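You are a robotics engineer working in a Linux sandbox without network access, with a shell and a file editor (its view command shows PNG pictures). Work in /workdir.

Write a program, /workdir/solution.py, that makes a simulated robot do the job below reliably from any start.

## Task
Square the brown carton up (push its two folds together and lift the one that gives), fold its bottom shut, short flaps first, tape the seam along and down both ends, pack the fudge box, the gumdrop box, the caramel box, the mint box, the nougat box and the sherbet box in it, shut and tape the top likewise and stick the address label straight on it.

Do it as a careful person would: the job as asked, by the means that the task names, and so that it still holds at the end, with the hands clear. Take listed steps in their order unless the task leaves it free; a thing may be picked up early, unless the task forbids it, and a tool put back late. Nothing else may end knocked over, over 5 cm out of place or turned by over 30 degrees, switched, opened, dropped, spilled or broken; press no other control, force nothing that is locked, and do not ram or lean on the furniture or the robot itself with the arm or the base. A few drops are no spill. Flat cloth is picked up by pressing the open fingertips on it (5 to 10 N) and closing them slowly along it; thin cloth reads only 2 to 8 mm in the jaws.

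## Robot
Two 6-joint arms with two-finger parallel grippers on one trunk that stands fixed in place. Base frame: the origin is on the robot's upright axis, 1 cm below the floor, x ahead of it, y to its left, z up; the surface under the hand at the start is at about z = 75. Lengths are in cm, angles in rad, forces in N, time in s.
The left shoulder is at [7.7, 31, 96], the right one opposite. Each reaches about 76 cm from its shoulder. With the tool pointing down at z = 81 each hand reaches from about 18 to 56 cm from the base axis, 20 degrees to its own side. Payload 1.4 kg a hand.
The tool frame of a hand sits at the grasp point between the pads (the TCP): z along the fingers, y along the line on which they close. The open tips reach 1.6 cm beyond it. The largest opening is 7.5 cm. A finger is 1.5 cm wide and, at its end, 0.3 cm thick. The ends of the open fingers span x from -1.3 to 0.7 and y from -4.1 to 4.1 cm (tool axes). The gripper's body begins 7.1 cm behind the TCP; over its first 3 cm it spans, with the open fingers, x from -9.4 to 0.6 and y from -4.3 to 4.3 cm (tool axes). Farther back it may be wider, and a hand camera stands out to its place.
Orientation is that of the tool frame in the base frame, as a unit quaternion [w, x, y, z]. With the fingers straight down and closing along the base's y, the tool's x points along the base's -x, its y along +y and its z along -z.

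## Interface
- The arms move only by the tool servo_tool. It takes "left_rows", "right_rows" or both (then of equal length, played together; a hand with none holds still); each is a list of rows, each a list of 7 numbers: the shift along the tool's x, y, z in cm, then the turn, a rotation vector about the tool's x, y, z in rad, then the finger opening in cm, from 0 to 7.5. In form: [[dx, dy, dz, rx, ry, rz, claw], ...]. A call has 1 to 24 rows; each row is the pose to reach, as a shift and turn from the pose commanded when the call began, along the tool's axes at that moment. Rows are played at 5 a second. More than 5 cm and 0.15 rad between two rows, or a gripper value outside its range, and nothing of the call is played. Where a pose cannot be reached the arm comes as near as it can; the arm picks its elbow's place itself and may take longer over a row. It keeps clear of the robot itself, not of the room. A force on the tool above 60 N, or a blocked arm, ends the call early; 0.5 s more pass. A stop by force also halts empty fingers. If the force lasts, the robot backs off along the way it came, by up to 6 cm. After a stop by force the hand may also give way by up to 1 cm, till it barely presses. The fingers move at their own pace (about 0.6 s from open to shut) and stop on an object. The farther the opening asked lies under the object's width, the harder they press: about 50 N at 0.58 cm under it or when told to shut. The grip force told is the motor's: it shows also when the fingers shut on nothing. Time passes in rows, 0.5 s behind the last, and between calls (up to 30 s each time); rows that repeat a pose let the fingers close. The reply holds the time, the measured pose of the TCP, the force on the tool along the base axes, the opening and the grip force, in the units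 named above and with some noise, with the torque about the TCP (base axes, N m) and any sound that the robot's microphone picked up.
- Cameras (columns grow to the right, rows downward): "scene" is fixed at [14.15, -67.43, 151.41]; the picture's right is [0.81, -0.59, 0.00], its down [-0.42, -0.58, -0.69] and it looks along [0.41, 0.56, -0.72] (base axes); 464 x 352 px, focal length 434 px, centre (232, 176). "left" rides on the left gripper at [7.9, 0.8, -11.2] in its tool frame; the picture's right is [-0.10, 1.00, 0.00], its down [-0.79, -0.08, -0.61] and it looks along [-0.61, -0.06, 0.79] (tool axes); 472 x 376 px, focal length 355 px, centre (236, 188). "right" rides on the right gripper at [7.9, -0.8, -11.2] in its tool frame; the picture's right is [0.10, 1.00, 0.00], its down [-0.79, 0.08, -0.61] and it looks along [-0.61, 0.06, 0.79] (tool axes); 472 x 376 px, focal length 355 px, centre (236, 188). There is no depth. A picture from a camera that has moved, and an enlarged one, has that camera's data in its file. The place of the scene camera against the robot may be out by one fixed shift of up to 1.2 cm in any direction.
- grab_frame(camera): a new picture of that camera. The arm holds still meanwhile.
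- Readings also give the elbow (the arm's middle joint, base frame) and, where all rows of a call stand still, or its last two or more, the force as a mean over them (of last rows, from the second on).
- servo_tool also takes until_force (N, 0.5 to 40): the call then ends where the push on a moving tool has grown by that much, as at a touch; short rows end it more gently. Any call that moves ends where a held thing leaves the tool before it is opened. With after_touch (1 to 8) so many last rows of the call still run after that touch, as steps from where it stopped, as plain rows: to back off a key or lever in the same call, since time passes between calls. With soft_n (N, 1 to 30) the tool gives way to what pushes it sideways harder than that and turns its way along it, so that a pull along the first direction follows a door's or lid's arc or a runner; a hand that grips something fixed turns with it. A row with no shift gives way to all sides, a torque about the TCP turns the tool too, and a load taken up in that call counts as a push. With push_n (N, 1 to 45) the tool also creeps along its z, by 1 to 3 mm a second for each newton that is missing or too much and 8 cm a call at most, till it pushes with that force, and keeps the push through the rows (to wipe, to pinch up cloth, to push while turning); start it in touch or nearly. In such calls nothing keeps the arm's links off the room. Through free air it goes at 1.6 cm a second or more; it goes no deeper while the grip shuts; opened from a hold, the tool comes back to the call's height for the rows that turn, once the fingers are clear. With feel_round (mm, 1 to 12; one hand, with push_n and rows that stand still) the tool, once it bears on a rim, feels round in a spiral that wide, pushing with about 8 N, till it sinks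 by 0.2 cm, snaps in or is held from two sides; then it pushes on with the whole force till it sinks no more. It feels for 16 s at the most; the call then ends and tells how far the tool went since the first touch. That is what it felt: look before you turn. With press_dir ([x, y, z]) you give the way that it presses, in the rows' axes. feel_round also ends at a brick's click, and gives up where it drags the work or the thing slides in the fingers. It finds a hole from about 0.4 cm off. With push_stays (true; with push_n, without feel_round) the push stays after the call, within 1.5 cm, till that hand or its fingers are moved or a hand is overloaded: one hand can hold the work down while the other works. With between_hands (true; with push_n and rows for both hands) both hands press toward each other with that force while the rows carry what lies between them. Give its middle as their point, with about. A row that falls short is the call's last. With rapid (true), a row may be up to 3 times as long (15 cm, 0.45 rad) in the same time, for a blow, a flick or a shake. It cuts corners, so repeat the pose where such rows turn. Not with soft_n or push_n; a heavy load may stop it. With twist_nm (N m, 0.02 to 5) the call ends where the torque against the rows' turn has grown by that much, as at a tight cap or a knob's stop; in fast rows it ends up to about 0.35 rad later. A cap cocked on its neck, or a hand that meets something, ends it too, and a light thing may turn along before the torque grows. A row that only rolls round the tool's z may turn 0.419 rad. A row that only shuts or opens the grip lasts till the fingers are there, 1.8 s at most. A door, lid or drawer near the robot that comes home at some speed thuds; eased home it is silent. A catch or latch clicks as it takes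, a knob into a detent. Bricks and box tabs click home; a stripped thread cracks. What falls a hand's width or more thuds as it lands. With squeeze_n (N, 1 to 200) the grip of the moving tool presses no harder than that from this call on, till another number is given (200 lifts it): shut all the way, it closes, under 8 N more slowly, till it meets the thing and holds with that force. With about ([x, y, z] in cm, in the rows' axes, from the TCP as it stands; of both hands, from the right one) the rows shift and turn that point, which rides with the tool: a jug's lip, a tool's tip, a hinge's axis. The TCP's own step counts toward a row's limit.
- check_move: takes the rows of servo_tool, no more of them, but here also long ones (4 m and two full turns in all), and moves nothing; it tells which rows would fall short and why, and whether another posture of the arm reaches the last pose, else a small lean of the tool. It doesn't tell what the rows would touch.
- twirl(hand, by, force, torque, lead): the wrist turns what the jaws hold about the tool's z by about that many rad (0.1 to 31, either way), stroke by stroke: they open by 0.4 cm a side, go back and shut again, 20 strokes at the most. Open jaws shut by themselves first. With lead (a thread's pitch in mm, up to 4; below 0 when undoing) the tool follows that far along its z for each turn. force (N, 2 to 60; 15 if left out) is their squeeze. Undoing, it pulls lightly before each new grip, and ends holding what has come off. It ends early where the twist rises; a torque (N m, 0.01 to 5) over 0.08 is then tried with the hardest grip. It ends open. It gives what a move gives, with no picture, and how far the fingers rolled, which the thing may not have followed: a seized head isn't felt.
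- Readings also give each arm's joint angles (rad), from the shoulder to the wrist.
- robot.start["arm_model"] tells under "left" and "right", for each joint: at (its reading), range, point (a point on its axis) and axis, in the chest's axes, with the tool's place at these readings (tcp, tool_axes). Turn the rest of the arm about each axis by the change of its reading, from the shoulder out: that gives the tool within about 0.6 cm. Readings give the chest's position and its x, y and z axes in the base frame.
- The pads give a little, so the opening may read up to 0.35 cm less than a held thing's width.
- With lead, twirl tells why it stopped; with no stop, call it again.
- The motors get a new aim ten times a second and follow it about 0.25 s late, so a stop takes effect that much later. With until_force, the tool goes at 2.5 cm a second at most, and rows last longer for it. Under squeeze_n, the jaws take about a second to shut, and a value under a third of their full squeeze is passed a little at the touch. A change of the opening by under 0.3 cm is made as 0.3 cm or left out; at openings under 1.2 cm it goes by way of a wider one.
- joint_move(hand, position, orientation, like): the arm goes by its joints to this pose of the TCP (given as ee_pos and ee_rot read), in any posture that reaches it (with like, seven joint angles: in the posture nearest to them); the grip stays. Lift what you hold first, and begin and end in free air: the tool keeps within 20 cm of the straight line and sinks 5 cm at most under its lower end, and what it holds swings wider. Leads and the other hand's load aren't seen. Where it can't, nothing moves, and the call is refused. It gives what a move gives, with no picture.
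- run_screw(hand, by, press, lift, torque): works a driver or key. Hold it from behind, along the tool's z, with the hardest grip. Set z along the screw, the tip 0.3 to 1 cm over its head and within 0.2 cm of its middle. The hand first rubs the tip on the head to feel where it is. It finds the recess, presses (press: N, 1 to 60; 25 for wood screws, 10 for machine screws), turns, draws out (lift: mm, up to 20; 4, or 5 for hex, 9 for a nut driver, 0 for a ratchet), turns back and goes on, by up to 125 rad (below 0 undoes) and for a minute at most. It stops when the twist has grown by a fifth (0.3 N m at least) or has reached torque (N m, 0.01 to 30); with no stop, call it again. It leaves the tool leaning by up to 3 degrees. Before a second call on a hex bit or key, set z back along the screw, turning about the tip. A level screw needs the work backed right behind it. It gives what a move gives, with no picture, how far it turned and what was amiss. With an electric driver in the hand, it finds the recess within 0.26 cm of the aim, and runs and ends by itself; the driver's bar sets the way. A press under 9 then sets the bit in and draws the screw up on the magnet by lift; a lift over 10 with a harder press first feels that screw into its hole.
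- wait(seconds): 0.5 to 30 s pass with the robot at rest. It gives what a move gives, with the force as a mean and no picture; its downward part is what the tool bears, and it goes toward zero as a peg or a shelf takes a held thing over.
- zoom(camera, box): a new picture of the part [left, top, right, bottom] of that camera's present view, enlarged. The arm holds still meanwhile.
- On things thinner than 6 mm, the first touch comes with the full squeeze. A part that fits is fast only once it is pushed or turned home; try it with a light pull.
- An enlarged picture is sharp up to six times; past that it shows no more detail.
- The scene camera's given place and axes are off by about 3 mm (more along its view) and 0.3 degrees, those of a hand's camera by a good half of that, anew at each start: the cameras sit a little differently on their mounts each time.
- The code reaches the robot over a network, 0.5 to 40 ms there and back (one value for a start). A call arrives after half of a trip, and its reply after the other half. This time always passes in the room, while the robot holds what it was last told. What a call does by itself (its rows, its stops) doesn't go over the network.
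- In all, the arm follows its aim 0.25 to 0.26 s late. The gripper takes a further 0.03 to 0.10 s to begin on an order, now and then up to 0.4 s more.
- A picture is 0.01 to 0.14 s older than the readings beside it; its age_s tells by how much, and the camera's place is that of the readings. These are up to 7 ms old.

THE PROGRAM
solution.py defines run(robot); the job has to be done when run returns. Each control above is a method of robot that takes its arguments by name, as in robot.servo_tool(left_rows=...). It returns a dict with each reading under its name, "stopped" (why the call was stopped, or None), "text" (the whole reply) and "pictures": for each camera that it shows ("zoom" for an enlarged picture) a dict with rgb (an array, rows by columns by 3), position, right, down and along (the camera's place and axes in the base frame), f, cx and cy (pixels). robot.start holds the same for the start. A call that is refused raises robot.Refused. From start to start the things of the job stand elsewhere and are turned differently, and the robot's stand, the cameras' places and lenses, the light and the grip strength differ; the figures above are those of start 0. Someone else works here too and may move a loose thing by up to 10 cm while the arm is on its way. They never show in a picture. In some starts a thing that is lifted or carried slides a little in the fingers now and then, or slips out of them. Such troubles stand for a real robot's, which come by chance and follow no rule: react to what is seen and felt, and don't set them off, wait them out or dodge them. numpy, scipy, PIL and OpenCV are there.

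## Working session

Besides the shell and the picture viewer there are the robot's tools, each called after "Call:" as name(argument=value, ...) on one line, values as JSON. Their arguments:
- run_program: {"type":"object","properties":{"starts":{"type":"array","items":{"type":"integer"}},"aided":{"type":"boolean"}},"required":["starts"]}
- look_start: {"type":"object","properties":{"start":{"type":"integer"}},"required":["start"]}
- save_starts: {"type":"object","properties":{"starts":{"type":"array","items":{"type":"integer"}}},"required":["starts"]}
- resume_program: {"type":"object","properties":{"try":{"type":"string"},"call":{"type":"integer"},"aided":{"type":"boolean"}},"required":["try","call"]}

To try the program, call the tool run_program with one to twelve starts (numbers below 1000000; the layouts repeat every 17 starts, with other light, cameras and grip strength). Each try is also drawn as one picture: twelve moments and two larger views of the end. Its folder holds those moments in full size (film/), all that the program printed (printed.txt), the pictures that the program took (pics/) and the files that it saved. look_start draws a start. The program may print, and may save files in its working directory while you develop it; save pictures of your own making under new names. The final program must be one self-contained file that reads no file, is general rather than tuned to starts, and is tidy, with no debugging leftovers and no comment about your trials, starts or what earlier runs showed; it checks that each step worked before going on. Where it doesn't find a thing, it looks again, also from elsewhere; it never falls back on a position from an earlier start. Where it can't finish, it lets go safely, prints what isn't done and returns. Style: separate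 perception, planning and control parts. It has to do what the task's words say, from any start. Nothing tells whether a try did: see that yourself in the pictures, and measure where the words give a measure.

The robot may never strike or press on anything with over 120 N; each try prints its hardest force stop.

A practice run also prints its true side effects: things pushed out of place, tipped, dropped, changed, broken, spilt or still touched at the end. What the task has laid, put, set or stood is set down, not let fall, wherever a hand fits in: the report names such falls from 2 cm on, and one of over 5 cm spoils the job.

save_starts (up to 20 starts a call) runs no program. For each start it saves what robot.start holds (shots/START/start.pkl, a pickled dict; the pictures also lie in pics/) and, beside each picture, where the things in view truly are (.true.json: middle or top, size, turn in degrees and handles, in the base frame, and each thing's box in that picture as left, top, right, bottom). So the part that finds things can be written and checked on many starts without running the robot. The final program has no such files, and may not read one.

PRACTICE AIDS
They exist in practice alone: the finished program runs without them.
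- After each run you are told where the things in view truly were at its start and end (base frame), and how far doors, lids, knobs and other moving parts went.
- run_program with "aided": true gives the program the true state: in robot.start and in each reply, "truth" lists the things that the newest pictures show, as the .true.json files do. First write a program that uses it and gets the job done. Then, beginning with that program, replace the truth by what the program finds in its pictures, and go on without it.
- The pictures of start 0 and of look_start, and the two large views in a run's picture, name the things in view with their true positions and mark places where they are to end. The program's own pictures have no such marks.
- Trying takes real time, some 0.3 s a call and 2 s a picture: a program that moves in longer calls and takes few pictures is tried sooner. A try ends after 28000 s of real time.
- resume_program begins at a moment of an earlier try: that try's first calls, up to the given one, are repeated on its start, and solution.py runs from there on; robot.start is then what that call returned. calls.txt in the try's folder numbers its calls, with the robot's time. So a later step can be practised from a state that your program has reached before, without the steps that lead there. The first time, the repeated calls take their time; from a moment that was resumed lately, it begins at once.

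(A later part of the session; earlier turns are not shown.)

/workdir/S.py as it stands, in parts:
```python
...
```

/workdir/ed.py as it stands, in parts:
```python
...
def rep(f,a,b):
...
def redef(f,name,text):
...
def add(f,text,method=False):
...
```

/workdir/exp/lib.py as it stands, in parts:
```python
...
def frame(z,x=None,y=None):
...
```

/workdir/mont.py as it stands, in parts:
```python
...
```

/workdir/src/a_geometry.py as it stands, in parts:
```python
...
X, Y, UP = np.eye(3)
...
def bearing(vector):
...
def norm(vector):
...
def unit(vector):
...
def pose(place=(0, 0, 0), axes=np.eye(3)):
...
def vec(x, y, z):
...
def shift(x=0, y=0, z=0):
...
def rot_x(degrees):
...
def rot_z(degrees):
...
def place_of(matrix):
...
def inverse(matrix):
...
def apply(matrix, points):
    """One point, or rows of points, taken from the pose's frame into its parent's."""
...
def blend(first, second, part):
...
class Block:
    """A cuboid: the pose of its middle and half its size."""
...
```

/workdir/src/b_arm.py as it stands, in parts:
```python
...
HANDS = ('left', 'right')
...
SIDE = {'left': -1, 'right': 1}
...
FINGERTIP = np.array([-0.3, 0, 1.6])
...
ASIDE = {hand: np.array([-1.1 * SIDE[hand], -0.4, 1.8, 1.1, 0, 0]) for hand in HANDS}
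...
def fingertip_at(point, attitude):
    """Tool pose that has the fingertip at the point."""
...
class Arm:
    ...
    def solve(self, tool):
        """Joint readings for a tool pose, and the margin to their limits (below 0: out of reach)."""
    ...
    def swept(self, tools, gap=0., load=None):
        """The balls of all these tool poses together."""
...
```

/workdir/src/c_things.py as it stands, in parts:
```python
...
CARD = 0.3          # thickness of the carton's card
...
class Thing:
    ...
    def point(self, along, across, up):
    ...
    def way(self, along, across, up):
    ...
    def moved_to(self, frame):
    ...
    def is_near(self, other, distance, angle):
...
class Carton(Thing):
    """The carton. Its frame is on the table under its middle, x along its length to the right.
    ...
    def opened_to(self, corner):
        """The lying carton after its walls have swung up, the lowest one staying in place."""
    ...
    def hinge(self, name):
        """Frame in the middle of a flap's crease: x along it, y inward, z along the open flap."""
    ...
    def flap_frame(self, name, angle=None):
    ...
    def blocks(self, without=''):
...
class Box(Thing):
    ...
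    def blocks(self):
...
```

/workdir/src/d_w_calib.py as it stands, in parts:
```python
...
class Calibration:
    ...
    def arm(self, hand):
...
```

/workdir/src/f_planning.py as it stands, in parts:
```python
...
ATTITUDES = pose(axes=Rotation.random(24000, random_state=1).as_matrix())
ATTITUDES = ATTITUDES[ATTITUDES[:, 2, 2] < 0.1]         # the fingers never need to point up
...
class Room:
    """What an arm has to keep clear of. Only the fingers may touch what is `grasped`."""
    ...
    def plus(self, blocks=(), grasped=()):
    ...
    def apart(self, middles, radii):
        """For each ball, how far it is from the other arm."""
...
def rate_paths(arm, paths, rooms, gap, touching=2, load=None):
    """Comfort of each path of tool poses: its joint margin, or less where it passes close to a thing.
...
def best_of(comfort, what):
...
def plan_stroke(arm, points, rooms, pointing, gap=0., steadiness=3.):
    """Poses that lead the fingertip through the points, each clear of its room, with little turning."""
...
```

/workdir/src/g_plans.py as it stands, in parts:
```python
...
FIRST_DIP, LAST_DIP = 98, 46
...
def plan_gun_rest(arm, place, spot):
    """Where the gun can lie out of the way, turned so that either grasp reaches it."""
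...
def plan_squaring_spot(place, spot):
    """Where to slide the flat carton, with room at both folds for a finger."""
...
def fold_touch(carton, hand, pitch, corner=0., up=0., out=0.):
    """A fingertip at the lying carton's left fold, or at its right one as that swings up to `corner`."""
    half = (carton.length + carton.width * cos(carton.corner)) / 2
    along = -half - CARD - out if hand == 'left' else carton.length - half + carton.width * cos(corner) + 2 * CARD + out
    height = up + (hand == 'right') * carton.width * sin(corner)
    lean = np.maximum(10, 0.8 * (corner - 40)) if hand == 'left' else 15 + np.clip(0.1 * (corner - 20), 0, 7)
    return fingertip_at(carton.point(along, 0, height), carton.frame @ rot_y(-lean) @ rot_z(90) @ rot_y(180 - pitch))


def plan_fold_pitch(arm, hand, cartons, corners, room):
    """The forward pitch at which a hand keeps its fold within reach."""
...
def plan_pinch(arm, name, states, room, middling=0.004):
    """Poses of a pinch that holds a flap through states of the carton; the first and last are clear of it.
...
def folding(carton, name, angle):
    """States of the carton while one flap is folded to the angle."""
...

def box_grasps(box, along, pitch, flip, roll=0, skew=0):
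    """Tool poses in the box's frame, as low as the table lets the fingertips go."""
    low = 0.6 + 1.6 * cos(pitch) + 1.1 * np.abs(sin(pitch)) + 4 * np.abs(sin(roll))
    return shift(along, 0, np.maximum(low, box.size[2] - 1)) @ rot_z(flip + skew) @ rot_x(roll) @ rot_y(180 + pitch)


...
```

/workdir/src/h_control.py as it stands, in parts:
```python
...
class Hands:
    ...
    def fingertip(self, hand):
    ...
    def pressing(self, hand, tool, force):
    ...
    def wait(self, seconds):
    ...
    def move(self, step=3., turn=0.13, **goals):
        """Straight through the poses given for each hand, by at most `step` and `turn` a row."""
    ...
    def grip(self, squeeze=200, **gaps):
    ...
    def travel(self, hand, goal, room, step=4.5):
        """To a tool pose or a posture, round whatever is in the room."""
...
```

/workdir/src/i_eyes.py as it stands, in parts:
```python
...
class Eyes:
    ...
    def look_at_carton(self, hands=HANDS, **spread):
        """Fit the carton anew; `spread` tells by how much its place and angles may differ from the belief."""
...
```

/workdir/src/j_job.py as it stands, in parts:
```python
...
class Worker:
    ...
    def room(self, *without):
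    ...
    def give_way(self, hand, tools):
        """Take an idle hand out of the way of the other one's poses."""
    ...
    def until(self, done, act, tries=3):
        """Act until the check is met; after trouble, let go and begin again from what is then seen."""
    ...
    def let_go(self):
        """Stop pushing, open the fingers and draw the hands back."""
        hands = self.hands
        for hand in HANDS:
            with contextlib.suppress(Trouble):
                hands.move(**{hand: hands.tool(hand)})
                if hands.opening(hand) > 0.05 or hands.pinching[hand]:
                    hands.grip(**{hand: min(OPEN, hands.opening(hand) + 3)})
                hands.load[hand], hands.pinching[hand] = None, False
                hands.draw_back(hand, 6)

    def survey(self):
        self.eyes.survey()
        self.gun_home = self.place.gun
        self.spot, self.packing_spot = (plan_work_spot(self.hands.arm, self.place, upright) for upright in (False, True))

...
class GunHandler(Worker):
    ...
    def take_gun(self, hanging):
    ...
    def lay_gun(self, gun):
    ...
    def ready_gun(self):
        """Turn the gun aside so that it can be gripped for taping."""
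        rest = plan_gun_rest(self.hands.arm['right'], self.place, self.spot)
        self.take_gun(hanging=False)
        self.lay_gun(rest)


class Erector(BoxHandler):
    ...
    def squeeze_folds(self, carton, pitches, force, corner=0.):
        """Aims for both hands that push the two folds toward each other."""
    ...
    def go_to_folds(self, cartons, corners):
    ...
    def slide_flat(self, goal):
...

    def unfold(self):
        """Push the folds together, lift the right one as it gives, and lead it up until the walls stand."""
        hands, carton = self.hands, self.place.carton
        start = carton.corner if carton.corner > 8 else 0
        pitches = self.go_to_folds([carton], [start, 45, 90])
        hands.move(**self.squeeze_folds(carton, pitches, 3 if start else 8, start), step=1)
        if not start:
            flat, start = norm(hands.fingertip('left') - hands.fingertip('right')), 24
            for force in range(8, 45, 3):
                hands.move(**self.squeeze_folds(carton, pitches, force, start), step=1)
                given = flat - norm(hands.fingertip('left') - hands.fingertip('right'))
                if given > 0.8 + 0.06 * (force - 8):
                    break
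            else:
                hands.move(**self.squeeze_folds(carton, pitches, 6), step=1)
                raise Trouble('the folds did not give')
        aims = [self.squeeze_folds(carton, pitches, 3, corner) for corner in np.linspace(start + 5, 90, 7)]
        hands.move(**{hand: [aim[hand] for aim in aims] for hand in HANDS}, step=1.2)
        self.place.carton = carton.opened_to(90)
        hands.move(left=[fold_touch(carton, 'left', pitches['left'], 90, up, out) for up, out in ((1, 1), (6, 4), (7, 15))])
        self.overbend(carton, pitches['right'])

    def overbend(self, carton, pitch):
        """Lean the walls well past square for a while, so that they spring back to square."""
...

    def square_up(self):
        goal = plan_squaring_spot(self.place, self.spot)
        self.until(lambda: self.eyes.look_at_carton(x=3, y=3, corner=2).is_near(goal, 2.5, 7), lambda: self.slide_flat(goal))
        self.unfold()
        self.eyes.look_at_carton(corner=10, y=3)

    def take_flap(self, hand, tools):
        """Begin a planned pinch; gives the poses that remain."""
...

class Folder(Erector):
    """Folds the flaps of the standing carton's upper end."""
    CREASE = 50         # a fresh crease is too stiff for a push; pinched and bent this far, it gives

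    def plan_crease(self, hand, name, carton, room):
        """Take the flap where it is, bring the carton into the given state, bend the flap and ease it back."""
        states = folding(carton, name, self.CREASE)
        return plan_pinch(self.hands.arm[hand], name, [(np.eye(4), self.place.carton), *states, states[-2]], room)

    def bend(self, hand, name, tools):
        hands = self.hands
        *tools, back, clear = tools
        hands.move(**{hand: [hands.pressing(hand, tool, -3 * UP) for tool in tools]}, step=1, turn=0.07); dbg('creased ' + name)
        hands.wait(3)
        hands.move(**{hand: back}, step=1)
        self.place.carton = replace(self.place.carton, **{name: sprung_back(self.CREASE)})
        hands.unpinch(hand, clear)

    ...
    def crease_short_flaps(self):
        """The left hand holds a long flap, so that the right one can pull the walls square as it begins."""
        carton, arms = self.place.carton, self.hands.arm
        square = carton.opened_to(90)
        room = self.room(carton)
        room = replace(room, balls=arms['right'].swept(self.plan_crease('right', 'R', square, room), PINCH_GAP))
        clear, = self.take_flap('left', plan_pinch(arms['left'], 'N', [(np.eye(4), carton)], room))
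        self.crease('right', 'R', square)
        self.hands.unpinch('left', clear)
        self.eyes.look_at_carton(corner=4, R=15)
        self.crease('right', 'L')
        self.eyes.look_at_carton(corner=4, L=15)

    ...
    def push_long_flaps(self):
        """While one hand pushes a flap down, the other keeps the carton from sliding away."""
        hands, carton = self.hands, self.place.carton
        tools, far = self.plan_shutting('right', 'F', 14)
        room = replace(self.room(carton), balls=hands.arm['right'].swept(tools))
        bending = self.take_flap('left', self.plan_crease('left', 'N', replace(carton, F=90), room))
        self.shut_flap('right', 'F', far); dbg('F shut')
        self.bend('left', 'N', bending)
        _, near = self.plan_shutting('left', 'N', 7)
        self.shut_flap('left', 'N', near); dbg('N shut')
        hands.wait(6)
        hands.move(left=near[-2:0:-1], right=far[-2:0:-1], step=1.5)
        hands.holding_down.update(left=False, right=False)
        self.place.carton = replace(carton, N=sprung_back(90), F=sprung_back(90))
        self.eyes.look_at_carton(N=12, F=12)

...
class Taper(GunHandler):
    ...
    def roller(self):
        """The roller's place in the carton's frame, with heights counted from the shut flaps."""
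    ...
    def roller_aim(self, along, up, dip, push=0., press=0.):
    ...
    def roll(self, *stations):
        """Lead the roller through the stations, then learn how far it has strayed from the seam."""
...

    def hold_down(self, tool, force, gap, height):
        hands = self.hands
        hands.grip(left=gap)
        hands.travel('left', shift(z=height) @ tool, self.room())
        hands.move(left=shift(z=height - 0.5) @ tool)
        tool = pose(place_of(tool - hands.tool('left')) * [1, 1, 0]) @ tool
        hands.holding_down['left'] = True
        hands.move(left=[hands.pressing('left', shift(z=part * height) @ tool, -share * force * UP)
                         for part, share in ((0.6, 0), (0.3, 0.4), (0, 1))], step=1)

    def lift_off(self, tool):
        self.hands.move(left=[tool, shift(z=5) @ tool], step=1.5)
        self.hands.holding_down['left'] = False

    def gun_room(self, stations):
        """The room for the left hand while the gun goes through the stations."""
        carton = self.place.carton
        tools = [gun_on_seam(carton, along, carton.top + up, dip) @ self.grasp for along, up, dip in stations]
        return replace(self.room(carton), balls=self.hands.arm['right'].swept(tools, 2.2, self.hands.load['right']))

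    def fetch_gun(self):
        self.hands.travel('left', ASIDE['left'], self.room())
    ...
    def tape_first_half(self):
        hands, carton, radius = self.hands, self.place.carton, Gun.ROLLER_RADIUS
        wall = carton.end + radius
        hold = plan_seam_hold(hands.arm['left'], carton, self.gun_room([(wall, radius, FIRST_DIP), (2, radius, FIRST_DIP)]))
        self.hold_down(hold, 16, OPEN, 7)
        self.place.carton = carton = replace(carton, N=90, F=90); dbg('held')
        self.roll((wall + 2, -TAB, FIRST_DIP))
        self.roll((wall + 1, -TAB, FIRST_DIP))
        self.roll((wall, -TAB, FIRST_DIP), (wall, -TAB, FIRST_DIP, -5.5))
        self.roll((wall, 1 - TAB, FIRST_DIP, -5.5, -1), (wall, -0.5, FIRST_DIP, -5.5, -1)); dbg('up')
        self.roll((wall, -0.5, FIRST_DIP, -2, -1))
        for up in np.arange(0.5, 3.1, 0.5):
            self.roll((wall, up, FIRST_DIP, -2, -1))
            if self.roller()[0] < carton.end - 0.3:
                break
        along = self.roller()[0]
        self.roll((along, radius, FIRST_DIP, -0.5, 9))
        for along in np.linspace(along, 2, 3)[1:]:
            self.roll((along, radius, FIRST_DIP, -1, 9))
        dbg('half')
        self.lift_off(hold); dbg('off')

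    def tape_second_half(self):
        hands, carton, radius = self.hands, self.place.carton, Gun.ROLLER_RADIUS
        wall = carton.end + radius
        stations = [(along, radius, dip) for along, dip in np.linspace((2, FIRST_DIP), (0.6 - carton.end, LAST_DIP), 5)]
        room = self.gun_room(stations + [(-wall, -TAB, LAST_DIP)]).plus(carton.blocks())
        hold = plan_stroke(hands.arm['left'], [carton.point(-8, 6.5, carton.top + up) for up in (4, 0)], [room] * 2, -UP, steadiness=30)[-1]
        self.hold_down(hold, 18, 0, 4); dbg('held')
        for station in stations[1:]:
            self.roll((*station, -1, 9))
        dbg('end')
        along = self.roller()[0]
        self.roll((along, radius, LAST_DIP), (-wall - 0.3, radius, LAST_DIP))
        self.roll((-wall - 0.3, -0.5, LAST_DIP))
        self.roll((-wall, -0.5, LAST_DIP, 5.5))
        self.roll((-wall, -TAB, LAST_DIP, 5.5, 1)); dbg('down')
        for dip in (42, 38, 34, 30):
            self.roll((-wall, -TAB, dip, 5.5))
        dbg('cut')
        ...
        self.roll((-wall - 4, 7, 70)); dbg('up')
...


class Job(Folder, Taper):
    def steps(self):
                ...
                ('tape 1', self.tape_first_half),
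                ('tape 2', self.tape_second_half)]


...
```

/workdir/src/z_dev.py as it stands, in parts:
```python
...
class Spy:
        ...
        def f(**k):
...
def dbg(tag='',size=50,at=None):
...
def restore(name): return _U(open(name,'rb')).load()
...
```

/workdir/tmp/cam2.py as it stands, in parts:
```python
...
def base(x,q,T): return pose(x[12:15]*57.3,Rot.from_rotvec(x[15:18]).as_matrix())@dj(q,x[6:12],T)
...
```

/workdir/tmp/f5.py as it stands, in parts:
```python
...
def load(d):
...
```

```bash
cd /workdir && export PYTHONPATH=$PYTHONPATH:. OMP_NUM_THREADS=1 OPENBLAS_NUM_THREADS=1
python3 - <<'E'
from ed import *
add('f_','''
def plan_touch(arm, frames, rooms, pointing):
    """Poses that keep a shut fingertip, unturned, at the origin of each of the upright frames."""
    attitudes = ATTITUDES[ATTITUDES[:, :3, 2] @ unit(pointing) > 0.2]
    paths = np.array(frames) @ fingertip_at(np.zeros(3), attitudes)[:, None]
    comfort = rate_paths(arm, paths, rooms, 0, 4) + 0.2 * attitudes[:, :3, 2] @ unit(pointing)
    return paths[best_of(comfort, 'put a fingertip there')]
''')
rep('g_','''def box_grasps(''','''def rolling(carton, goal):
    """The pivot on the end walls, and the motions that roll a half shut carton over its far edge to the goal.

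    The pivot is in line with that edge and the centre of mass, so the carton can be carried in balance.
    """
    thick, whole = carton.width + 2 * CARD, carton.wall + carton.flap + CARD / 2
    depth, height = (whole, thick) if carton.lying else (thick, whole)
    mass = vec(0, -0.35 * whole, thick / 2) if carton.lying else vec(0, -thick / 2, 0.65 * whole)
    balance = np.degrees(np.arctan2(-mass[1], mass[2]))
    first, last = carton.frame @ shift(y=depth / 2), goal.frame @ shift(y=-height / 2)
    stages = [(tilt, 0, 0) for tilt in np.linspace(0, balance, 3)] + [(balance, 0.1, 0.8), (balance, 1, 0.8)]
    stages += [(tilt, 1, -0.4) for tilt in np.linspace(balance, 90, 5)]
    return (1.3 * mass + depth / 2 * Y,
            [blend(first, last, part) @ shift(z=lift) @ rot_x(-tilt) @ inverse(first) for tilt, part, lift in stages])


def plan_roll(arm, hand, carton, goal, room):
    """Poses of the fingertip on this hand's end wall; the first and last are clear of it."""
    pivot, motions = rolling(carton, goal)
    frames, rooms = [], []
    for motion, out in [(motions[0], 3), *((motion, 0) for motion in motions), (motions[-1], 3)]:
        moved = motion @ carton.frame
        frames.append(pose(apply(moved, pivot + SIDE[hand] * (carton.end + out) * X)) @ rot_z(bearing(moved[:3, 0])))
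        rooms.append(room.plus(Block(motion @ block.frame, block.half) for block in carton.blocks()))
    return plan_touch(arm, frames, rooms, -SIDE[hand] * X)


def box_grasps(''')
rep('j_','''class Folder(Erector):
''','''    def roll_over(self, goal):
        """A quarter turn between two fingertips."""
        hands, carton = self.hands, self.place.carton
        paths = {hand: plan_roll(hands.arm[hand], hand, carton, goal, self.room(carton)) for hand in HANDS}
        ways = unit(apply(paths['right'], FINGERTIP) - apply(paths['left'], FINGERTIP))
        hands.grip(left=0, right=0)
        self.give_way('left', paths['right'][:1])
        for hand in ('right', 'left'):
            hands.travel(hand, paths[hand][0], self.room())
        aims = {hand: [hands.pressing(hand, tool, -13 * SIDE[hand] * way) for tool, way in zip(paths[hand], ways)]
                for hand in HANDS}
        hands.move(**{hand: [paths[hand][1], *aims[hand][1:4]] for hand in HANDS}, step=0.7); dbg('balance')
        hands.move(**{hand: aims[hand][4:6] for hand in HANDS}, step=0.7); dbg('carried')
        hands.move(**{hand: [*aims[hand][6:-1], paths[hand][-1]] for hand in HANDS}, step=0.7)
        self.place.carton = goal
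        self.eyes.look_at_carton(x=3, y=3, yaw=6)

    def lay_on_side(self):
        middle = self.packing_spot.moved_to(blend(self.spot.frame, self.packing_spot.frame, 0.5))
        self.roll_over(replace(middle, lying=True))

    def stand_on_bottom(self):
        self.roll_over(self.packing_spot)


class Folder(Erector):
''')
s=open('src/j_job.py').read().replace("F=8)\n\n\n    def roll_over","F=8)\n\n    def roll_over"); open('src/j_job.py','w').write(s)
rep('j_',"""        hands.move(left=near[-2:0:-1], right=far[-2:0:-1], step=1.5)
        hands.holding_down.update(left=False, right=False)
""","""        self.lift_off('left', near_tools[-1], 8)
        self.lift_off('right', tools[-1], 8)
""")
rep('j_',"_, near = self.plan_shutting","near_tools, near = self.plan_shutting")
redef('j_','lift_off','')
rep('j_','''    def survey(self):''','''    def lift_off(self, hand, tool, height):
        """Stop holding something down at this pose."""
        self.hands.move(**{hand: tool}, step=2)
        self.hands.draw_back(hand, height, UP - 0.4 * tool[:3, 2])
        self.hands.holding_down[hand] = False

    def survey(self):''')
redef('h_','draw_back','''
    def draw_back(self, hand, distance, way=None):
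        """Along the fingers or the given way, as far as the arm can."""
        tool = self.tool(hand)
        tools = pose(np.outer(np.linspace(0, distance, 9), -tool[:3, 2] if way is None else unit(way))) @ tool
        self.move(**{hand: tools[max(0, np.cumprod(self.arm[hand].solve(tools)[1] > -0.02).sum() - 1)]}, step=2)
''')
rep('j_',"self.lift_off(hold); dbg('off')","self.lift_off('left', hold, 4)")
redef('j_','gun_room','''
    def gun_room(self, stations):
        """The room for the left hand while the gun goes through the stations."""
        carton = self.place.carton
        tools = [self.roller_aim(*station[:count]) for station in stations for count in (3, 5)]
        return replace(self.room(carton), balls=self.hands.arm['right'].swept(tools, 2.2, self.hands.load['right']))
''')
rep('j_',"""        hold = plan_stroke(hands.arm['left'], [carton.point(-8, 6.5, carton.top + up) for up in (4, 0)], [room] * 2, -UP, steadiness=30)[-1]
""","""        hold, = plan_touch(hands.arm['left'], [carton.frame @ shift(-8, 6.8, carton.top)], room, -UP)
""")
rep('j_',"""        self.lift_off(hold)
""","""        self.lift_off('left', hold, 4)

    def gun_away(self):
        self.hands.travel('left', ASIDE['left'], self.room())
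        self.lay_gun(self.gun_rest)
""")
rep('j_',"""        rest = plan_gun_rest(self.hands.arm['right'], self.place, self.spot)
        self.take_gun(hanging=False)
        self.lay_gun(rest)""","""        self.gun_rest = plan_gun_rest(self.hands.arm['right'], self.place, self.spot)
        self.take_gun(hanging=False)
        self.lay_gun(self.gun_rest)""")
rep('j_',"self.tape_second_half)]","""self.tape_second_half),
                ('gun away', self.gun_away),
                ('lay it on its side', self.lay_on_side),
                ('stand it on its bottom', self.stand_on_bottom)]""")
rep('j_',"""        self.roll((wall, -0.5, FIRST_DIP, -2, -1))
        for up in np.arange(0.5, 3.1, 0.5):
            self.roll((wall, up, FIRST_DIP, -2, -1))
            if self.roller()[0] < carton.end - 0.3:
                break
        along = self.roller()[0]
        self.roll((along, radius, FIRST_DIP, -0.5, 9))
""","""        edge = self.roller()[0] - radius
        self.roll((wall, -0.5, FIRST_DIP, -2.5, -1), (wall, radius, FIRST_DIP, -2.5, -1))
        for push in (-3, -3.5, -4):
            if self.roller()[0] > edge + 0.1:
                self.roll((wall, radius + 0.3, FIRST_DIP, push, -1))
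        along = min(self.roller()[0], edge - 0.4)
        self.roll((along, radius, FIRST_DIP, -0.7, 9))
""")
rep('j_',"; dbg('creased ' + name)","")
rep('j_',"; dbg('F shut')","")
rep('j_',"; dbg('N shut')","")
E
./build; python3 dry.py 13 4 15
```

```text
13 (42,-6,-40) 2s FAILED crease the short flaps Trouble('no way to pinch the flap') best_of:55 < plan_pinch:123 < crease_short_flaps:327 < one:34
4 (42,-6,-40) 2s ~no way to move the box; FAILED make room Trouble('no way to move the box') best_of:55 < plan_transfer:203 < move_box:94 < <lambda>:109 < <lambda>:46
15 (41,-6,-41) 2s FAILED crease the short flaps Trouble('no way to pinch the flap') best_of:55 < plan_pinch:123 < crease_short_flaps:327 < one:34
```

```bash
cd /workdir && export PYTHONPATH=$PYTHONPATH:. OMP_NUM_THREADS=1 OPENBLAS_NUM_THREADS=1; cat > tmp/h7.py <<'E'
from tmp.g2 import *
import S
best=[0]; _b=S.best_of
def bo(c,w): best[0]=np.max(c); return _b(c,w)
S.best_of=bo; L,R=ARMS['left'],ARMS['right']
def d(c,n,T): M=inverse(c.flap_frame(n))@T[1]; return '%s s%.0f sl%.0f %.2f'%(n,M[0,3],np.degrees(np.arcsin(M[0,2])),best[0])
for x,y,yaw in ((42,-6,-40),(45,-12,-46),(40,-5,-41)):
    c=Carton(x,y,74,yaw,corner=90,lying=False); base=Room(74)
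    for n in 'NF':
        o=[]
        try:
            T=plan_pinch(L,n,[(np.eye(4),c)],base.plus([Block(c.frame@shift(5,0,45),vec(24,30,20))]),0); o+=[d(c,n,T)]; b=L.swept(T,3)
            T=plan_pinch(R,'R',folding(c,'R',50),replace(base,balls=b)); o+=[d(c,'R',T),'ap%.1f'%Room(0,balls=b).apart(*R.swept(T)).min()]
        except Trouble: o+=['--']
        print(f(c),*o)
E
python3 tmp/h7.py
```

```text
(42,-6,-40) --
(42,-6,-40) --
(45,-12,-46) --
(45,-12,-46) --
(40,-5,-41) --
(40,-5,-41) --
```

```bash
cd /workdir && export PYTHONPATH=$PYTHONPATH:. OMP_NUM_THREADS=1 OPENBLAS_NUM_THREADS=1; sed -i 's/shift(5,0,45),vec(24,30,20)/shift(12,0,48),vec(24,30,20)/' tmp/h7.py; python3 tmp/h7.py
```

```text
(42,-6,-40) --
(42,-6,-40) --
(45,-12,-46) --
(45,-12,-46) --
(40,-5,-41) --
(40,-5,-41) --
```

```bash
cd /workdir && export PYTHONPATH=$PYTHONPATH:. OMP_NUM_THREADS=1 OPENBLAS_NUM_THREADS=1; sed -i 's/shift(12,0,48)/shift(16,0,48)/' tmp/h7.py; python3 tmp/h7.py
```

```text
(42,-6,-40) N s-10 sl48 0.26 --
(42,-6,-40) F s10 sl-48 0.26 R s0 sl48 0.30 ap4.5
(45,-12,-46) N s-9 sl48 0.26 --
(45,-12,-46) F s9 sl-48 0.26 R s0 sl48 0.30 ap4.5
(40,-5,-41) N s-10 sl48 0.26 --
(40,-5,-41) F s10 sl-48 0.26 R s0 sl48 0.30 ap4.5
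```

```bash
cd /workdir && export PYTHONPATH=$PYTHONPATH:. OMP_NUM_THREADS=1 OPENBLAS_NUM_THREADS=1; python3 - <<'E'
from ed import *
rep('j_',"plan_pinch(arms['left'], 'N', [(np.eye(4), carton)], room)","plan_pinch(arms['left'], 'F', [(np.eye(4), carton)], room)")
E
./build; python3 dry.py 13 15
```

```text
13 (42,-6,-40) 7s 
15 (41,-6,-41) 7s 
```

Call:
run_program(starts=[13], aided=true)

```text
start 13: the program ran to its end; ended at 293 s after 167 calls; force stops 0; side effects: parcel is still touched; picture: runs/053_start13/film.png
truly, at the start (base frame, cm): brown carton middle [40.6, -4.5, 73.3], turned -95.0 degrees; fudge box middle [58.2, 24.9, 74.7], turned 73.0 degrees; brown carton inside top [36.2, -4.1, 81.9], turned -95.0 degrees; gumdrop box middle [30.4, 27.7, 74.4], turned 48.0 degrees; caramel box middle [35.7, 16.3, 74.6], turned -63.0 degrees; mint box middle [46.1, 28.1, 74.2], turned 93.0 degrees; nougat box middle [65.1, 12.2, 74.4], turned 136.0 degrees; sherbet box middle [58.8, -7.6, 74.5], turned -169.0 degrees; address label middle [55.5, -41.4, 80.6], turned -95.0 degrees; brown carton left bottom flap middle [32.0, -0.2, 74.0], turned to 0.0 degrees (shut 90.0, open 0.0); brown carton left wall middle [40.9, -1.0, 74.0], turned to 2.0 degrees (shut 90.0, open 0.0); brown carton front bottom flap middle [31.3, -3.7, 73.3], turned to 0.0 degrees (shut 90.0, open 0.0); brown carton back bottom flap middle [29.8, -20.6, 74.2], turned to 0.0 degrees (shut 90.0, open 0.0); brown carton left top flap middle [49.9, -1.7, 74.0], turned to 0.0 degrees (shut 90.0, open 0.0); brown carton right bottom flap middle [29.9, -24.1, 73.6], turned to -0.0 degrees (shut 90.0, open 0.0); brown carton back wall middle [39.2, -21.4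, 74.2], turned to 178.0 degrees (shut 90.0, open 0.0)
truly, at the end (base frame, cm): brown carton middle [40.0, 0.3, 73.3], turned -91.0 degrees; brown carton inside top [35.6, 0.3, 81.9], turned -91.0 degrees; gumdrop box middle [30.4, 27.7, 74.4], turned 48.0 degrees; caramel box middle [39.7, 41.6, 74.6], turned -45.0 degrees; nougat box middle [65.1, 12.2, 74.4], turned 136.0 degrees; address label middle [55.5, -41.4, 80.6], turned -95.0 degrees; brown carton left wall middle [40.1, 3.8, 74.0], turned to 2.0 degrees (shut 90.0, open 0.0); brown carton right wall middle [39.8, -20.2, 73.6], turned to 2.0 degrees (shut 90.0, open 0.0); brown carton left bottom flap middle [31.1, 3.9, 74.0], turned to 0.0 degrees (shut 90.0, open 0.0); brown carton back wall middle [39.9, -16.7, 74.3], turned to 178.0 degrees (shut 90.0, open 0.0); brown carton right bottom flap middle [30.9, -20.1, 73.6], turned to 0.1 degrees (shut 90.0, open 0.0); brown carton left top flap middle [49.1, 3.7, 74.0], turned to 0.0 degrees (shut 90.0, open 0.0); brown carton right top flap middle [48.8, -20.3, 73.6], turned to 0.1 degrees (shut 90.0, open 0.0); brown carton front bottom flap middle [30.6, 0.4, 73.3], turned to 0.1 degrees (shut 90.0, open 0.0); brown carton back bottom flap middle [30.5, -16.6, 74.2], turned to 0.1 degrees (shut 90.0, open 0.0); brown carton back top flap middle [49.3, -16.8, 74.2], turned to 0.1 degrees (shut 90.0, open 0.0)
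truly, parts that move: brown carton left bottom flap turns from 90 (shut) to 0 (open) degrees: 0 at the start, 0 to 0 on the way, 0 at the end; brown carton left wall turns from 90 (shut) to 0 (open) degrees: 2 at the start, 2 to 20.7 on the way, 2 at the end; brown carton front bottom flap turns from 90 (shut) to 0 (open) degrees: 0 at the start, 0 to 0.1 on the way, 0.1 at the end; brown carton back bottom flap turns from 90 (shut) to 0 (open) degrees: 0 at the start, 0 to 0.1 on the way, 0.1 at the end; brown carton left top flap turns from 90 (shut) to 0 (open) degrees: 0 at the start, 0 to 0 on the way, 0 at the end; brown carton right bottom flap turns from 90 (shut) to 0 (open) degrees: -0 at the start, -0 to 0.1 on the way, 0.1 at the end; brown carton back wall turns from 90 (shut) to 0 (open) degrees: 178 at the start, 159.3 to 178 on the way, 178 at the end; brown carton right wall turns from 90 (shut) to 0 (open) degrees: 2 at the start, 2 to 20.7 on the way, 2 at the end
#0 look over the  @61 18s
#1 lay the tape g @77 1s
   [109] stopped in row 8 (left hand): the held thing left the tool; the commanded pose is now the measured one
Trying again: a move was stopped: stopped in row 8 (left hand): the held thing left the tool; the commanded pose is now the measured one
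#2 make room @137 5s
  142 see(40.1,-12.8,-94) c2  | T(40.1,-12.9,-95) t90 c2 
  153 see(40.9,-7.9,-88) c2  | T(41.0,-7.9,-87) t90 c2 
   [166] stops so far: 1
   [166] stopped in row 2 (right hand): the arm was blocked (hand on something outside); the commanded pose is now the measured one
FAILED square the carton 166 Trouble('a move was stopped: stopped in row 2 (right hand): the arm was blocked (hand on something outside); the commanded pose is now the measured one') play:1422 < move:1412 < unfold:1844 < square_up:1879 < run:2237
   167 end T(40.2,-8.2,-90) t90 c2
```

```bash
cd /workdir && sed -n '153,167p' runs/053_start13/calls.txt | tr '\n' ';'; export PYTHONPATH=$PYTHONPATH:.; python3 - <<'E'
from S import *
J=restore('runs/053_start13/fail.pkl'); H=J.hands; c=J.place.carton
print({k:v for k,v in H.reading.items() if 'force' in k or 'torque' in k})
room=J.room(c); p={h:plan_fold_pitch(H.arm[h],h,[c],[0,45,90],room) for h in HANDS}; print(p)
for F in (8,23,26,29):
    a=J.squeeze_folds(c,p,F,24); b=J.squeeze_folds(c,p,0,24)
    print(F,*[(round(norm(place_of(a[h]-b[h])),1),(H.arm[h].solve(a[h])[0]-H.arm[h].solve(b[h])[0]).round(2)) for h in HANDS])
print([apply(inverse(c.frame),H.fingertip(h)) for h in HANDS])
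E
grep -l "blocked" runs/*/printed.txt | head; grep -h -B2 "blocked" runs/0[0-4]*/printed.txt | cut -c1-200 | head -12
```

```text
153 275.1 s zoom;154 277.3 s servo_tool;155 279.4 s servo_tool;156 280.8 s servo_tool;157 282.8 s servo_tool;158 284.7 s servo_tool;159 285.8 s servo_tool;160 286.7 s servo_tool;161 287.6 s servo_tool;162 288.8 s servo_tool;163 289.7 s servo_tool;164 290.7 s servo_tool;165 291.6 s servo_tool;166 292.8 s servo_tool;167 292.8 s zoom;{'left_contact_force': [-1.1, 1.8, 1.4], 'left_wrist_torque': [0.08, 0.01, 0.02], 'left_finger_force': 41.1, 'right_contact_force': [-0.6, -0.6, 1.5], 'right_wrist_torque': [-0.07, 0.04, 0.04], 'right_finger_force': 42.7, 'left_mean force': [1.01, 0.54, -0.71], 'right_mean force': [-0.5, -0.31, -0.57]}
{'left': np.int64(15), 'right': np.int64(25)}
8 (np.float64(4.8), array([-0.03, -0.01, -0.02, -0.09,  0.13, -0.03])) (np.float64(3.9), array([ 0.03,  0.  , -0.  , -0.03, -0.14,  0.03]))
23 (np.float64(13.7), array([-0.1 , -0.03, -0.06, -0.25,  0.37, -0.09])) (np.float64(11.1), array([ 0.1 ,  0.01, -0.01, -0.09, -0.42,  0.09]))
26 (np.float64(15.4), array([-0.11, -0.03, -0.06, -0.28,  0.42, -0.1 ])) (np.float64(12.5), array([ 0.11,  0.01, -0.01, -0.1 , -0.47,  0.11]))
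29 (np.float64(17.1), array([-0.12, -0.04, -0.07, -0.32,  0.46, -0.12])) (np.float64(14.0), array([ 0.13,  0.01, -0.01, -0.11, -0.52,  0.12]))
[array([-20.86,  -0.53,  -0.07]), array([20.46, -1.73,  6.01])]
runs/053_start13/printed.txt
```

```bash
cd /workdir && python3 - <<'E'
from ed import *
rep('j_',"""                if given > 0.8 + 0.06 * (force - 8):
""","""                dbg(f'{force} {given:.2f} {[apply(inverse(carton.frame), hands.fingertip(h)).round(1).tolist() for h in HANDS]}')
                if force > 24:
""")
E
echo '{"until":3}' > dev.json; ./build
```

```text
(no output)
```

Call:
resume_program(try="053_start13", call=137, aided=true)

```text
start 13: the program ran to its end; ended at 325 s after 48 calls; force stops 0; side effects: none; picture: runs/054_start13/film.png
truly, at the start (base frame, cm): brown carton middle [40.6, -4.5, 73.3], turned -95.0 degrees; fudge box middle [58.2, 24.9, 74.7], turned 73.0 degrees; brown carton inside top [36.2, -4.1, 81.9], turned -95.0 degrees; gumdrop box middle [30.4, 27.7, 74.4], turned 48.0 degrees; caramel box middle [35.7, 16.3, 74.6], turned -63.0 degrees; mint box middle [46.1, 28.1, 74.2], turned 93.0 degrees; nougat box middle [65.1, 12.2, 74.4], turned 136.0 degrees; sherbet box middle [58.8, -7.6, 74.5], turned -169.0 degrees; address label middle [55.5, -41.4, 80.6], turned -95.0 degrees; brown carton left bottom flap middle [32.0, -0.2, 74.0], turned to 0.0 degrees (shut 90.0, open 0.0); brown carton left wall middle [40.9, -1.0, 74.0], turned to 2.0 degrees (shut 90.0, open 0.0); brown carton front bottom flap middle [31.3, -3.7, 73.3], turned to 0.0 degrees (shut 90.0, open 0.0); brown carton back bottom flap middle [29.8, -20.6, 74.2], turned to 0.0 degrees (shut 90.0, open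 0.0); brown carton left top flap middle [49.9, -1.7, 74.0], turned to 0.0 degrees (shut 90.0, open 0.0); brown carton right bottom flap middle [29.9, -24.1, 73.6], turned to -0.0 degrees (shut 90.0, open 0.0); brown carton back wall middle [39.2, -21.4, 74.2], turned to 178.0 degrees (shut 90.0, open 0.0)
truly, at the end (base frame, cm): brown carton middle [40.0, 1.2, 73.3], turned -89.0 degrees; fudge box middle [58.2, 24.9, 74.7], turned 73.0 degrees; gumdrop box middle [30.4, 27.7, 74.4], turned 48.0 degrees; caramel box middle [39.7, 41.6, 74.6], turned -45.0 degrees; mint box middle [46.1, 28.1, 74.2], turned 93.0 degrees; nougat box middle [65.1, 12.2, 74.4], turned 136.0 degrees; sherbet box middle [49.9, 39.7, 74.5], turned -127.0 degrees; address label middle [55.5, -41.4, 80.6], turned -95.0 degrees; brown carton back wall middle [40.0, 1.1, 90.6], turned to 90.4 degrees (shut 90.0, open 0.0); brown carton back bottom flap middle [30.6, 0.9, 90.6], turned to -0.0 degrees (shut 90.0, open 0.0); brown carton back top flap middle [49.4, 1.4, 90.6], turned to -0.0 degrees (shut 90.0, open 0.0); brown carton left wall middle [39.7, 13.4, 82.0], turned to 89.6 degrees (shut 90.0, open 0.0); brown carton left bottom flap middle [30.7, 13.2, 82.0], turned to -0.0 degrees (shut 90.0, open 0.0); brown carton left top flap middle [48.7, 13.6, 82.0], turned to -0.1 degrees (shut 90.0, open 0.0); brown carton right bottom flap middle [31.3, -11.2, 81.9], turned to -0.1 degrees (shut 90.0, open 0.0); brown carton right wall middle [40.3, -11.0, 82.0], turned to 89.6 degrees (shut 90.0, open 0.0)
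truly, parts that move: brown carton left bottom flap turns from 90 (shut) to 0 (open) degrees: 0 at the start, 0 to 0 on the way, -0 at the end; brown carton left wall turns from 90 (shut) to 0 (open) degrees: 2 at the start, 2 to 134 on the way, 89.6 at the end; brown carton front bottom flap turns from 90 (shut) to 0 (open) degrees: 0 at the start, 0 to 0 on the way, 0 at the end; brown carton back bottom flap turns from 90 (shut) to 0 (open) degrees: 0 at the start, 0 to 0 on the way, -0 at the end; brown carton left top flap turns from 90 (shut) to 0 (open) degrees: 0 at the start, -0.1 to 0 on the way, -0.1 at the end; brown carton right bottom flap turns from 90 (shut) to 0 (open) degrees: -0 at the start, -0.1 to -0 on the way, -0.1 at the end; brown carton back wall turns from 90 (shut) to 0 (open) degrees: 178 at the start, 46 to 178 on the way, 90.4 at the end; brown carton right wall turns from 90 (shut) to 0 (open) degrees: 2 at the start, 2 to 134 on the way, 89.6 at the end
  142 see(40.1,-12.8,-94) c2  | T(40.1,-12.9,-95) t90 c2 
  153 see(40.8,-7.8,-87) c2  | T(40.8,-7.8,-87) t90 c2 
   159 8 0.11 [[-20.2, 0.1, 0.0], [20.6, -1.4, 5.3]] T(40.2,-7.9,-89) t90 c2 
   161 11 0.32 [[-20.1, 0.1, 0.1], [20.5, -1.4, 5.3]] T(40.2,-7.9,-89) t90 c2 
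   163 14 0.47 [[-20.1, 0.1, 0.1], [20.4, -1.4, 5.3]] T(40.2,-7.9,-89) t90 c2 
   165 17 0.65 [[-20.0, 0.2, 0.1], [20.3, -1.4, 5.4]] T(40.2,-7.8,-89) t90 c2 
   167 20 0.86 [[-19.9, 0.1, 0.2], [20.2, -1.4, 5.3]] T(40.2,-7.8,-89) t90 c2 
   169 23 1.51 [[-19.8, 0.2, 0.2], [19.7, -1.4, 5.3]] T(40.2,-7.6,-89) t90 c20 
   171 26 1.72 [[-19.7, 0.2, 0.2], [19.5, -1.3, 5.4]] T(40.2,-7.6,-89) t90 c20 
  185 see(40.2,1.4,-89) c90  | T(40.2,1.3,-88) t90 c90 
#3 square the car @185 3s
```

```bash
cd /workdir && ./dm 054 4 0.6
```

```text
(no output)
```

View /workdir/tmp/m.png

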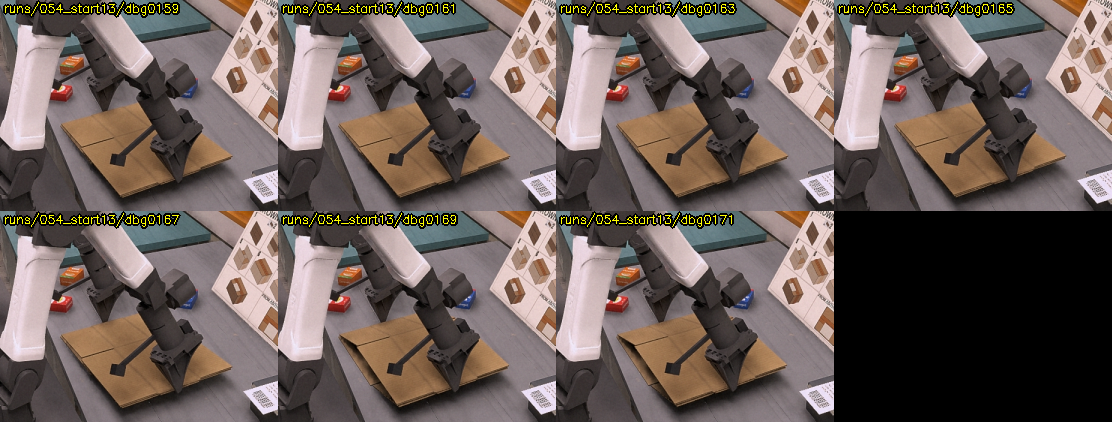

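```bash
cd /workdir
python3 - <<'E'
from ed import *
rep('j_',"hands.fingertip('right')), 24","hands.fingertip('right')), 32")
rep('j_',"if force > 24:","if force > 24 or given > 0.8 + 0.06 * (force - 8):")
rep('g_',"np.maximum(10, 0.8 * (corner - 40))","np.maximum(28, 0.8 * (corner - 40))")
E
echo '{}' > dev.json; ./build
```

```text
(no output)
```

Call:
resume_program(try="053_start13", call=137, aided=true)

```text
start 13: the program ran to its end; ended at 328 s after 49 calls; force stops 0; side effects: none; picture: runs/055_start13/film.png
truly, at the start (base frame, cm): brown carton middle [40.6, -4.5, 73.3], turned -95.0 degrees; fudge box middle [58.2, 24.9, 74.7], turned 73.0 degrees; brown carton inside top [36.2, -4.1, 81.9], turned -95.0 degrees; gumdrop box middle [30.4, 27.7, 74.4], turned 48.0 degrees; caramel box middle [35.7, 16.3, 74.6], turned -63.0 degrees; mint box middle [46.1, 28.1, 74.2], turned 93.0 degrees; nougat box middle [65.1, 12.2, 74.4], turned 136.0 degrees; sherbet box middle [58.8, -7.6, 74.5], turned -169.0 degrees; address label middle [55.5, -41.4, 80.6], turned -95.0 degrees; brown carton left bottom flap middle [32.0, -0.2, 74.0], turned to 0.0 degrees (shut 90.0, open 0.0); brown carton left wall middle [40.9, -1.0, 74.0], turned to 2.0 degrees (shut 90.0, open 0.0); brown carton front bottom flap middle [31.3, -3.7, 73.3], turned to 0.0 degrees (shut 90.0, open 0.0); brown carton back bottom flap middle [29.8, -20.6, 74.2], turned to 0.0 degrees (shut 90.0, open 0.0); brown carton left top flap middle [49.9, -1.7, 74.0], turned to 0.0 degrees (shut 90.0, open 0.0); brown carton right bottom flap middle [29.9, -24.1, 73.6], turned to -0.0 degrees (shut 90.0, open 0.0); brown carton back wall middle [39.2, -21.4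, 74.2], turned to 178.0 degrees (shut 90.0, open 0.0)
truly, at the end (base frame, cm): brown carton middle [40.0, 16.5, 73.3], turned -89.0 degrees; fudge box middle [58.2, 24.9, 74.7], turned 73.0 degrees; brown carton inside top [35.5, 16.4, 81.9], turned -89.0 degrees; gumdrop box middle [29.8, 31.7, 74.4], turned 74.0 degrees; caramel box middle [39.7, 41.6, 74.6], turned -45.0 degrees; mint box middle [46.5, 30.9, 74.2], turned 90.0 degrees; nougat box middle [65.1, 12.2, 74.4], turned 136.0 degrees; sherbet box middle [49.9, 39.7, 74.5], turned -127.0 degrees; address label middle [55.5, -41.4, 80.6], turned -95.0 degrees; brown carton left bottom flap middle [30.9, 20.7, 77.3], turned to -0.1 degrees (shut 90.0, open 0.0); brown carton back bottom flap middle [30.9, 1.0, 81.0], turned to -0.0 degrees (shut 90.0, open 0.0); brown carton front bottom flap middle [30.6, 16.3, 73.3], turned to 1.1 degrees (shut 90.0, open 0.0); brown carton left wall middle [39.9, 20.9, 77.3], turned to 25.8 degrees (shut 90.0, open 0.0); brown carton back wall middle [40.3, 1.2, 81.0], turned to 154.2 degrees (shut 90.0, open 0.0); brown carton right bottom flap middle [31.4, -3.5, 77.0], turned to -0.0 degrees (shut 90.0, open 0.0); brown carton right wall middle [40.4, -3.3, 77.0], turned to 25.8 degrees (shut 90.0, open 0.0)
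truly, parts that move: brown carton left bottom flap turns from 90 (shut) to 0 (open) degrees: 0 at the start, -0.8 to 0 on the way, -0.1 at the end; brown carton left wall turns from 90 (shut) to 0 (open) degrees: 2 at the start, 2 to 86.9 on the way, 25.8 at the end; brown carton front bottom flap turns from 90 (shut) to 0 (open) degrees: 0 at the start, 0 to 1.1 on the way, 1.1 at the end; brown carton back bottom flap turns from 90 (shut) to 0 (open) degrees: 0 at the start, 0 to 0 on the way, -0 at the end; brown carton left top flap turns from 90 (shut) to 0 (open) degrees: 0 at the start, 0 to 0 on the way, -0 at the end; brown carton right bottom flap turns from 90 (shut) to 0 (open) degrees: -0 at the start, -0 to -0 on the way, -0 at the end; brown carton back wall turns from 90 (shut) to 0 (open) degrees: 178 at the start, 93.1 to 178 on the way, 154.2 at the end; brown carton front top flap turns from 90 (shut) to 0 (open) degrees: 0 at the start, 0 to 0 on the way, 0 at the end
  142 see(40.1,-12.8,-95) c2  | T(40.1,-12.9,-95) t90 c2 
  153 see(41.1,-6.7,-85) c2  | T(41.1,-6.8,-85) t90 c2 
   159 8 0.14 [[-20.0, -0.3, 0.1], [20.5, -1.2, 7.4]] T(40.5,-6.9,-87) t90 c2 
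   161 11 0.34 [[-20.0, -0.3, 0.2], [20.4, -1.2, 7.5]] T(40.5,-6.9,-87) t90 c2 
   163 14 0.52 [[-19.9, -0.3, 0.2], [20.2, -1.2, 7.5]] T(40.5,-6.9,-87) t90 c2 
   165 17 0.67 [[-19.8, -0.2, 0.2], [20.2, -1.2, 7.5]] T(40.5,-6.8,-87) t90 c2 
   167 20 1.92 [[-19.8, -0.4, 0.2], [18.9, -0.8, 7.6]] T(40.5,-6.1,-86) t90 c28 
  185 see(40.4,9.2,-89) c26  | T(40.3,8.9,-89) t90 c26 
#3 square the car @185 4s
FAILED stand it up 185 Trouble('no way to pinch the flap') best_of:1002 < plan_pinch:1229 < stand_up:1897 < run:2238
   186 end T(40.3,8.9,-89) t90 c26
```

```bash
cd /workdir && export PYTHONPATH=$PYTHONPATH:. OMP_NUM_THREADS=1 OPENBLAS_NUM_THREADS=1
python3 - <<'E'
from ed import *
redef('j_','unfold','''
    def unfold(self):
        """Push the folds together, lift the right one as it gives, and lead it up until the walls stand."""
        hands, carton = self.hands, self.place.carton
        corner = carton.corner if carton.corner > 8 else 0
        pitches = self.go_to_folds([carton], [corner, 45, 90])
        hands.move(**self.squeeze_folds(carton, pitches, 4 if corner else 8, corner), step=1)
        if not corner:
            corner, spans = 32, []
            for force in range(8, 42, 3):
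                hands.move(**self.squeeze_folds(carton, pitches, force, corner), step=1)
                spans.append(norm(hands.fingertip('left') - hands.fingertip('right')) + 0.06 * force)
                if spans[-1] < min(spans[0] - 0.6, carton.length + carton.width + 1):
                    break
            print('  pop', force, np.round(spans, 1))
        aims = [self.squeeze_folds(carton, pitches, 4, now) for now in np.linspace(corner + 3, 94, 7)]
        hands.move(**{hand: [aim[hand] for aim in aims] for hand in HANDS}, step=1.2)
        hands.wait(6)
        hands.move(right=[self.squeeze_folds(carton, pitches, 0, now)['right'] for now in (85, 70, 55)], step=1.2)
        self.place.carton = carton.opened_to(60)
        hands.draw_back('left', 5)
        hands.draw_back('right', 5, carton.way(1, 0, 1))
''')
redef('j_','overbend','''
    def overbend(self):
        """Pin the lowest flap to the table and lean the walls so far over that they spring back to square."""
        hands, carton = self.hands, self.place.carton
        states = [carton.opened_to(corner) for corner in np.linspace(carton.corner, 135, 6)]
        rooms = [self.room(carton).plus(state.blocks()) for state in [carton, *states]]
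        walls = [state.hinge('R') @ shift(state.width / 2 - 3, -0.3, -state.wall / 2) for state in states]
        points = [apply(walls[0], -3 * Y), *map(place_of, walls)]
        hover, *stroke = plan_stroke(hands.arm['right'], points, rooms, carton.way(-1, 0.4, -0.7))
        rooms = [replace(room, balls=hands.arm['right'].swept(stroke)) for room in rooms]
        pin = pose(apply(carton.flap_frame('N'), [-3, CARD / 2, carton.flap - 2]))
        pin = plan_touch(hands.arm['left'], [shift(z=3) @ pin, pin, pin], [rooms[0], rooms[3], rooms[-1]], -UP)[-1]
        self.hold_down(pin, 14, 0, 3)
        hands.travel('right', hover, self.room())
        aims = [hands.pressing('right', tool, force * wall[:3, 1])
                for tool, wall, force in zip(stroke, walls, np.linspace(0, 5, 6))]
        hands.move(right=aims, step=1.2); dbg('leant')
        hands.wait(7)
        hands.move(right=[*stroke[::-1], hover], step=1.5)
        self.place.carton = carton.opened_to(90)
        self.lift_off('left', pin, 3)
''')
redef('j_','square_up','''
    def square_up(self):
        goal, look = plan_squaring_spot(self.place, self.spot), self.eyes.look_at_carton
        self.until(lambda: look(x=3, y=3, corner=2).is_near(goal, 2.5, 7), lambda: self.slide_flat(goal))
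        self.until(lambda: self.place.carton.corner > 40, lambda: (self.unfold(), look(corner=15, y=3)))
        self.until(lambda: self.place.carton.corner > 84, lambda: (self.overbend(), look(corner=10, y=3)))
''')
redef('j_','hold_down','')
rep('j_','''    def lift_off(''','''    def hold_down(self, tool, force, gap, height):
        """Come down from the height with the left hand, and keep pressing at this pose."""
        hands = self.hands
        hands.grip(left=gap)
        hands.travel('left', shift(z=height) @ tool, self.room())
        hands.move(left=shift(z=height - 0.5) @ tool)
        tool = pose(place_of(tool - hands.tool('left')) * [1, 1, 0]) @ tool
        hands.holding_down['left'] = True
        hands.move(left=[hands.pressing('left', shift(z=part * height) @ tool, -share * force * UP)
                         for part, share in ((0.5, 0), (0, 0.4), (0, 1))], step=1)

    def lift_off(''')
rep('g_',"np.maximum(28, 0.8 * (corner - 40))","np.maximum(28, 0.75 * (corner - 40))")
E
./build; python3 dry.py 13 15
```

```text
13 (42,-6,-40) 6s ~no clear route for the arm; FAILED square the carton Trouble('no clear route for the arm') plan_route:94 < travel:120 < hold_down:63 < overbend:240 < <lambda>:254
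15 (41,-6,-41) 2s ~no way to put a fingertip there; FAILED square the carton Trouble('no way to put a fingertip there') best_of:55 < plan_touch:157 < overbend:239 < <lambda>:254 < until:35
```

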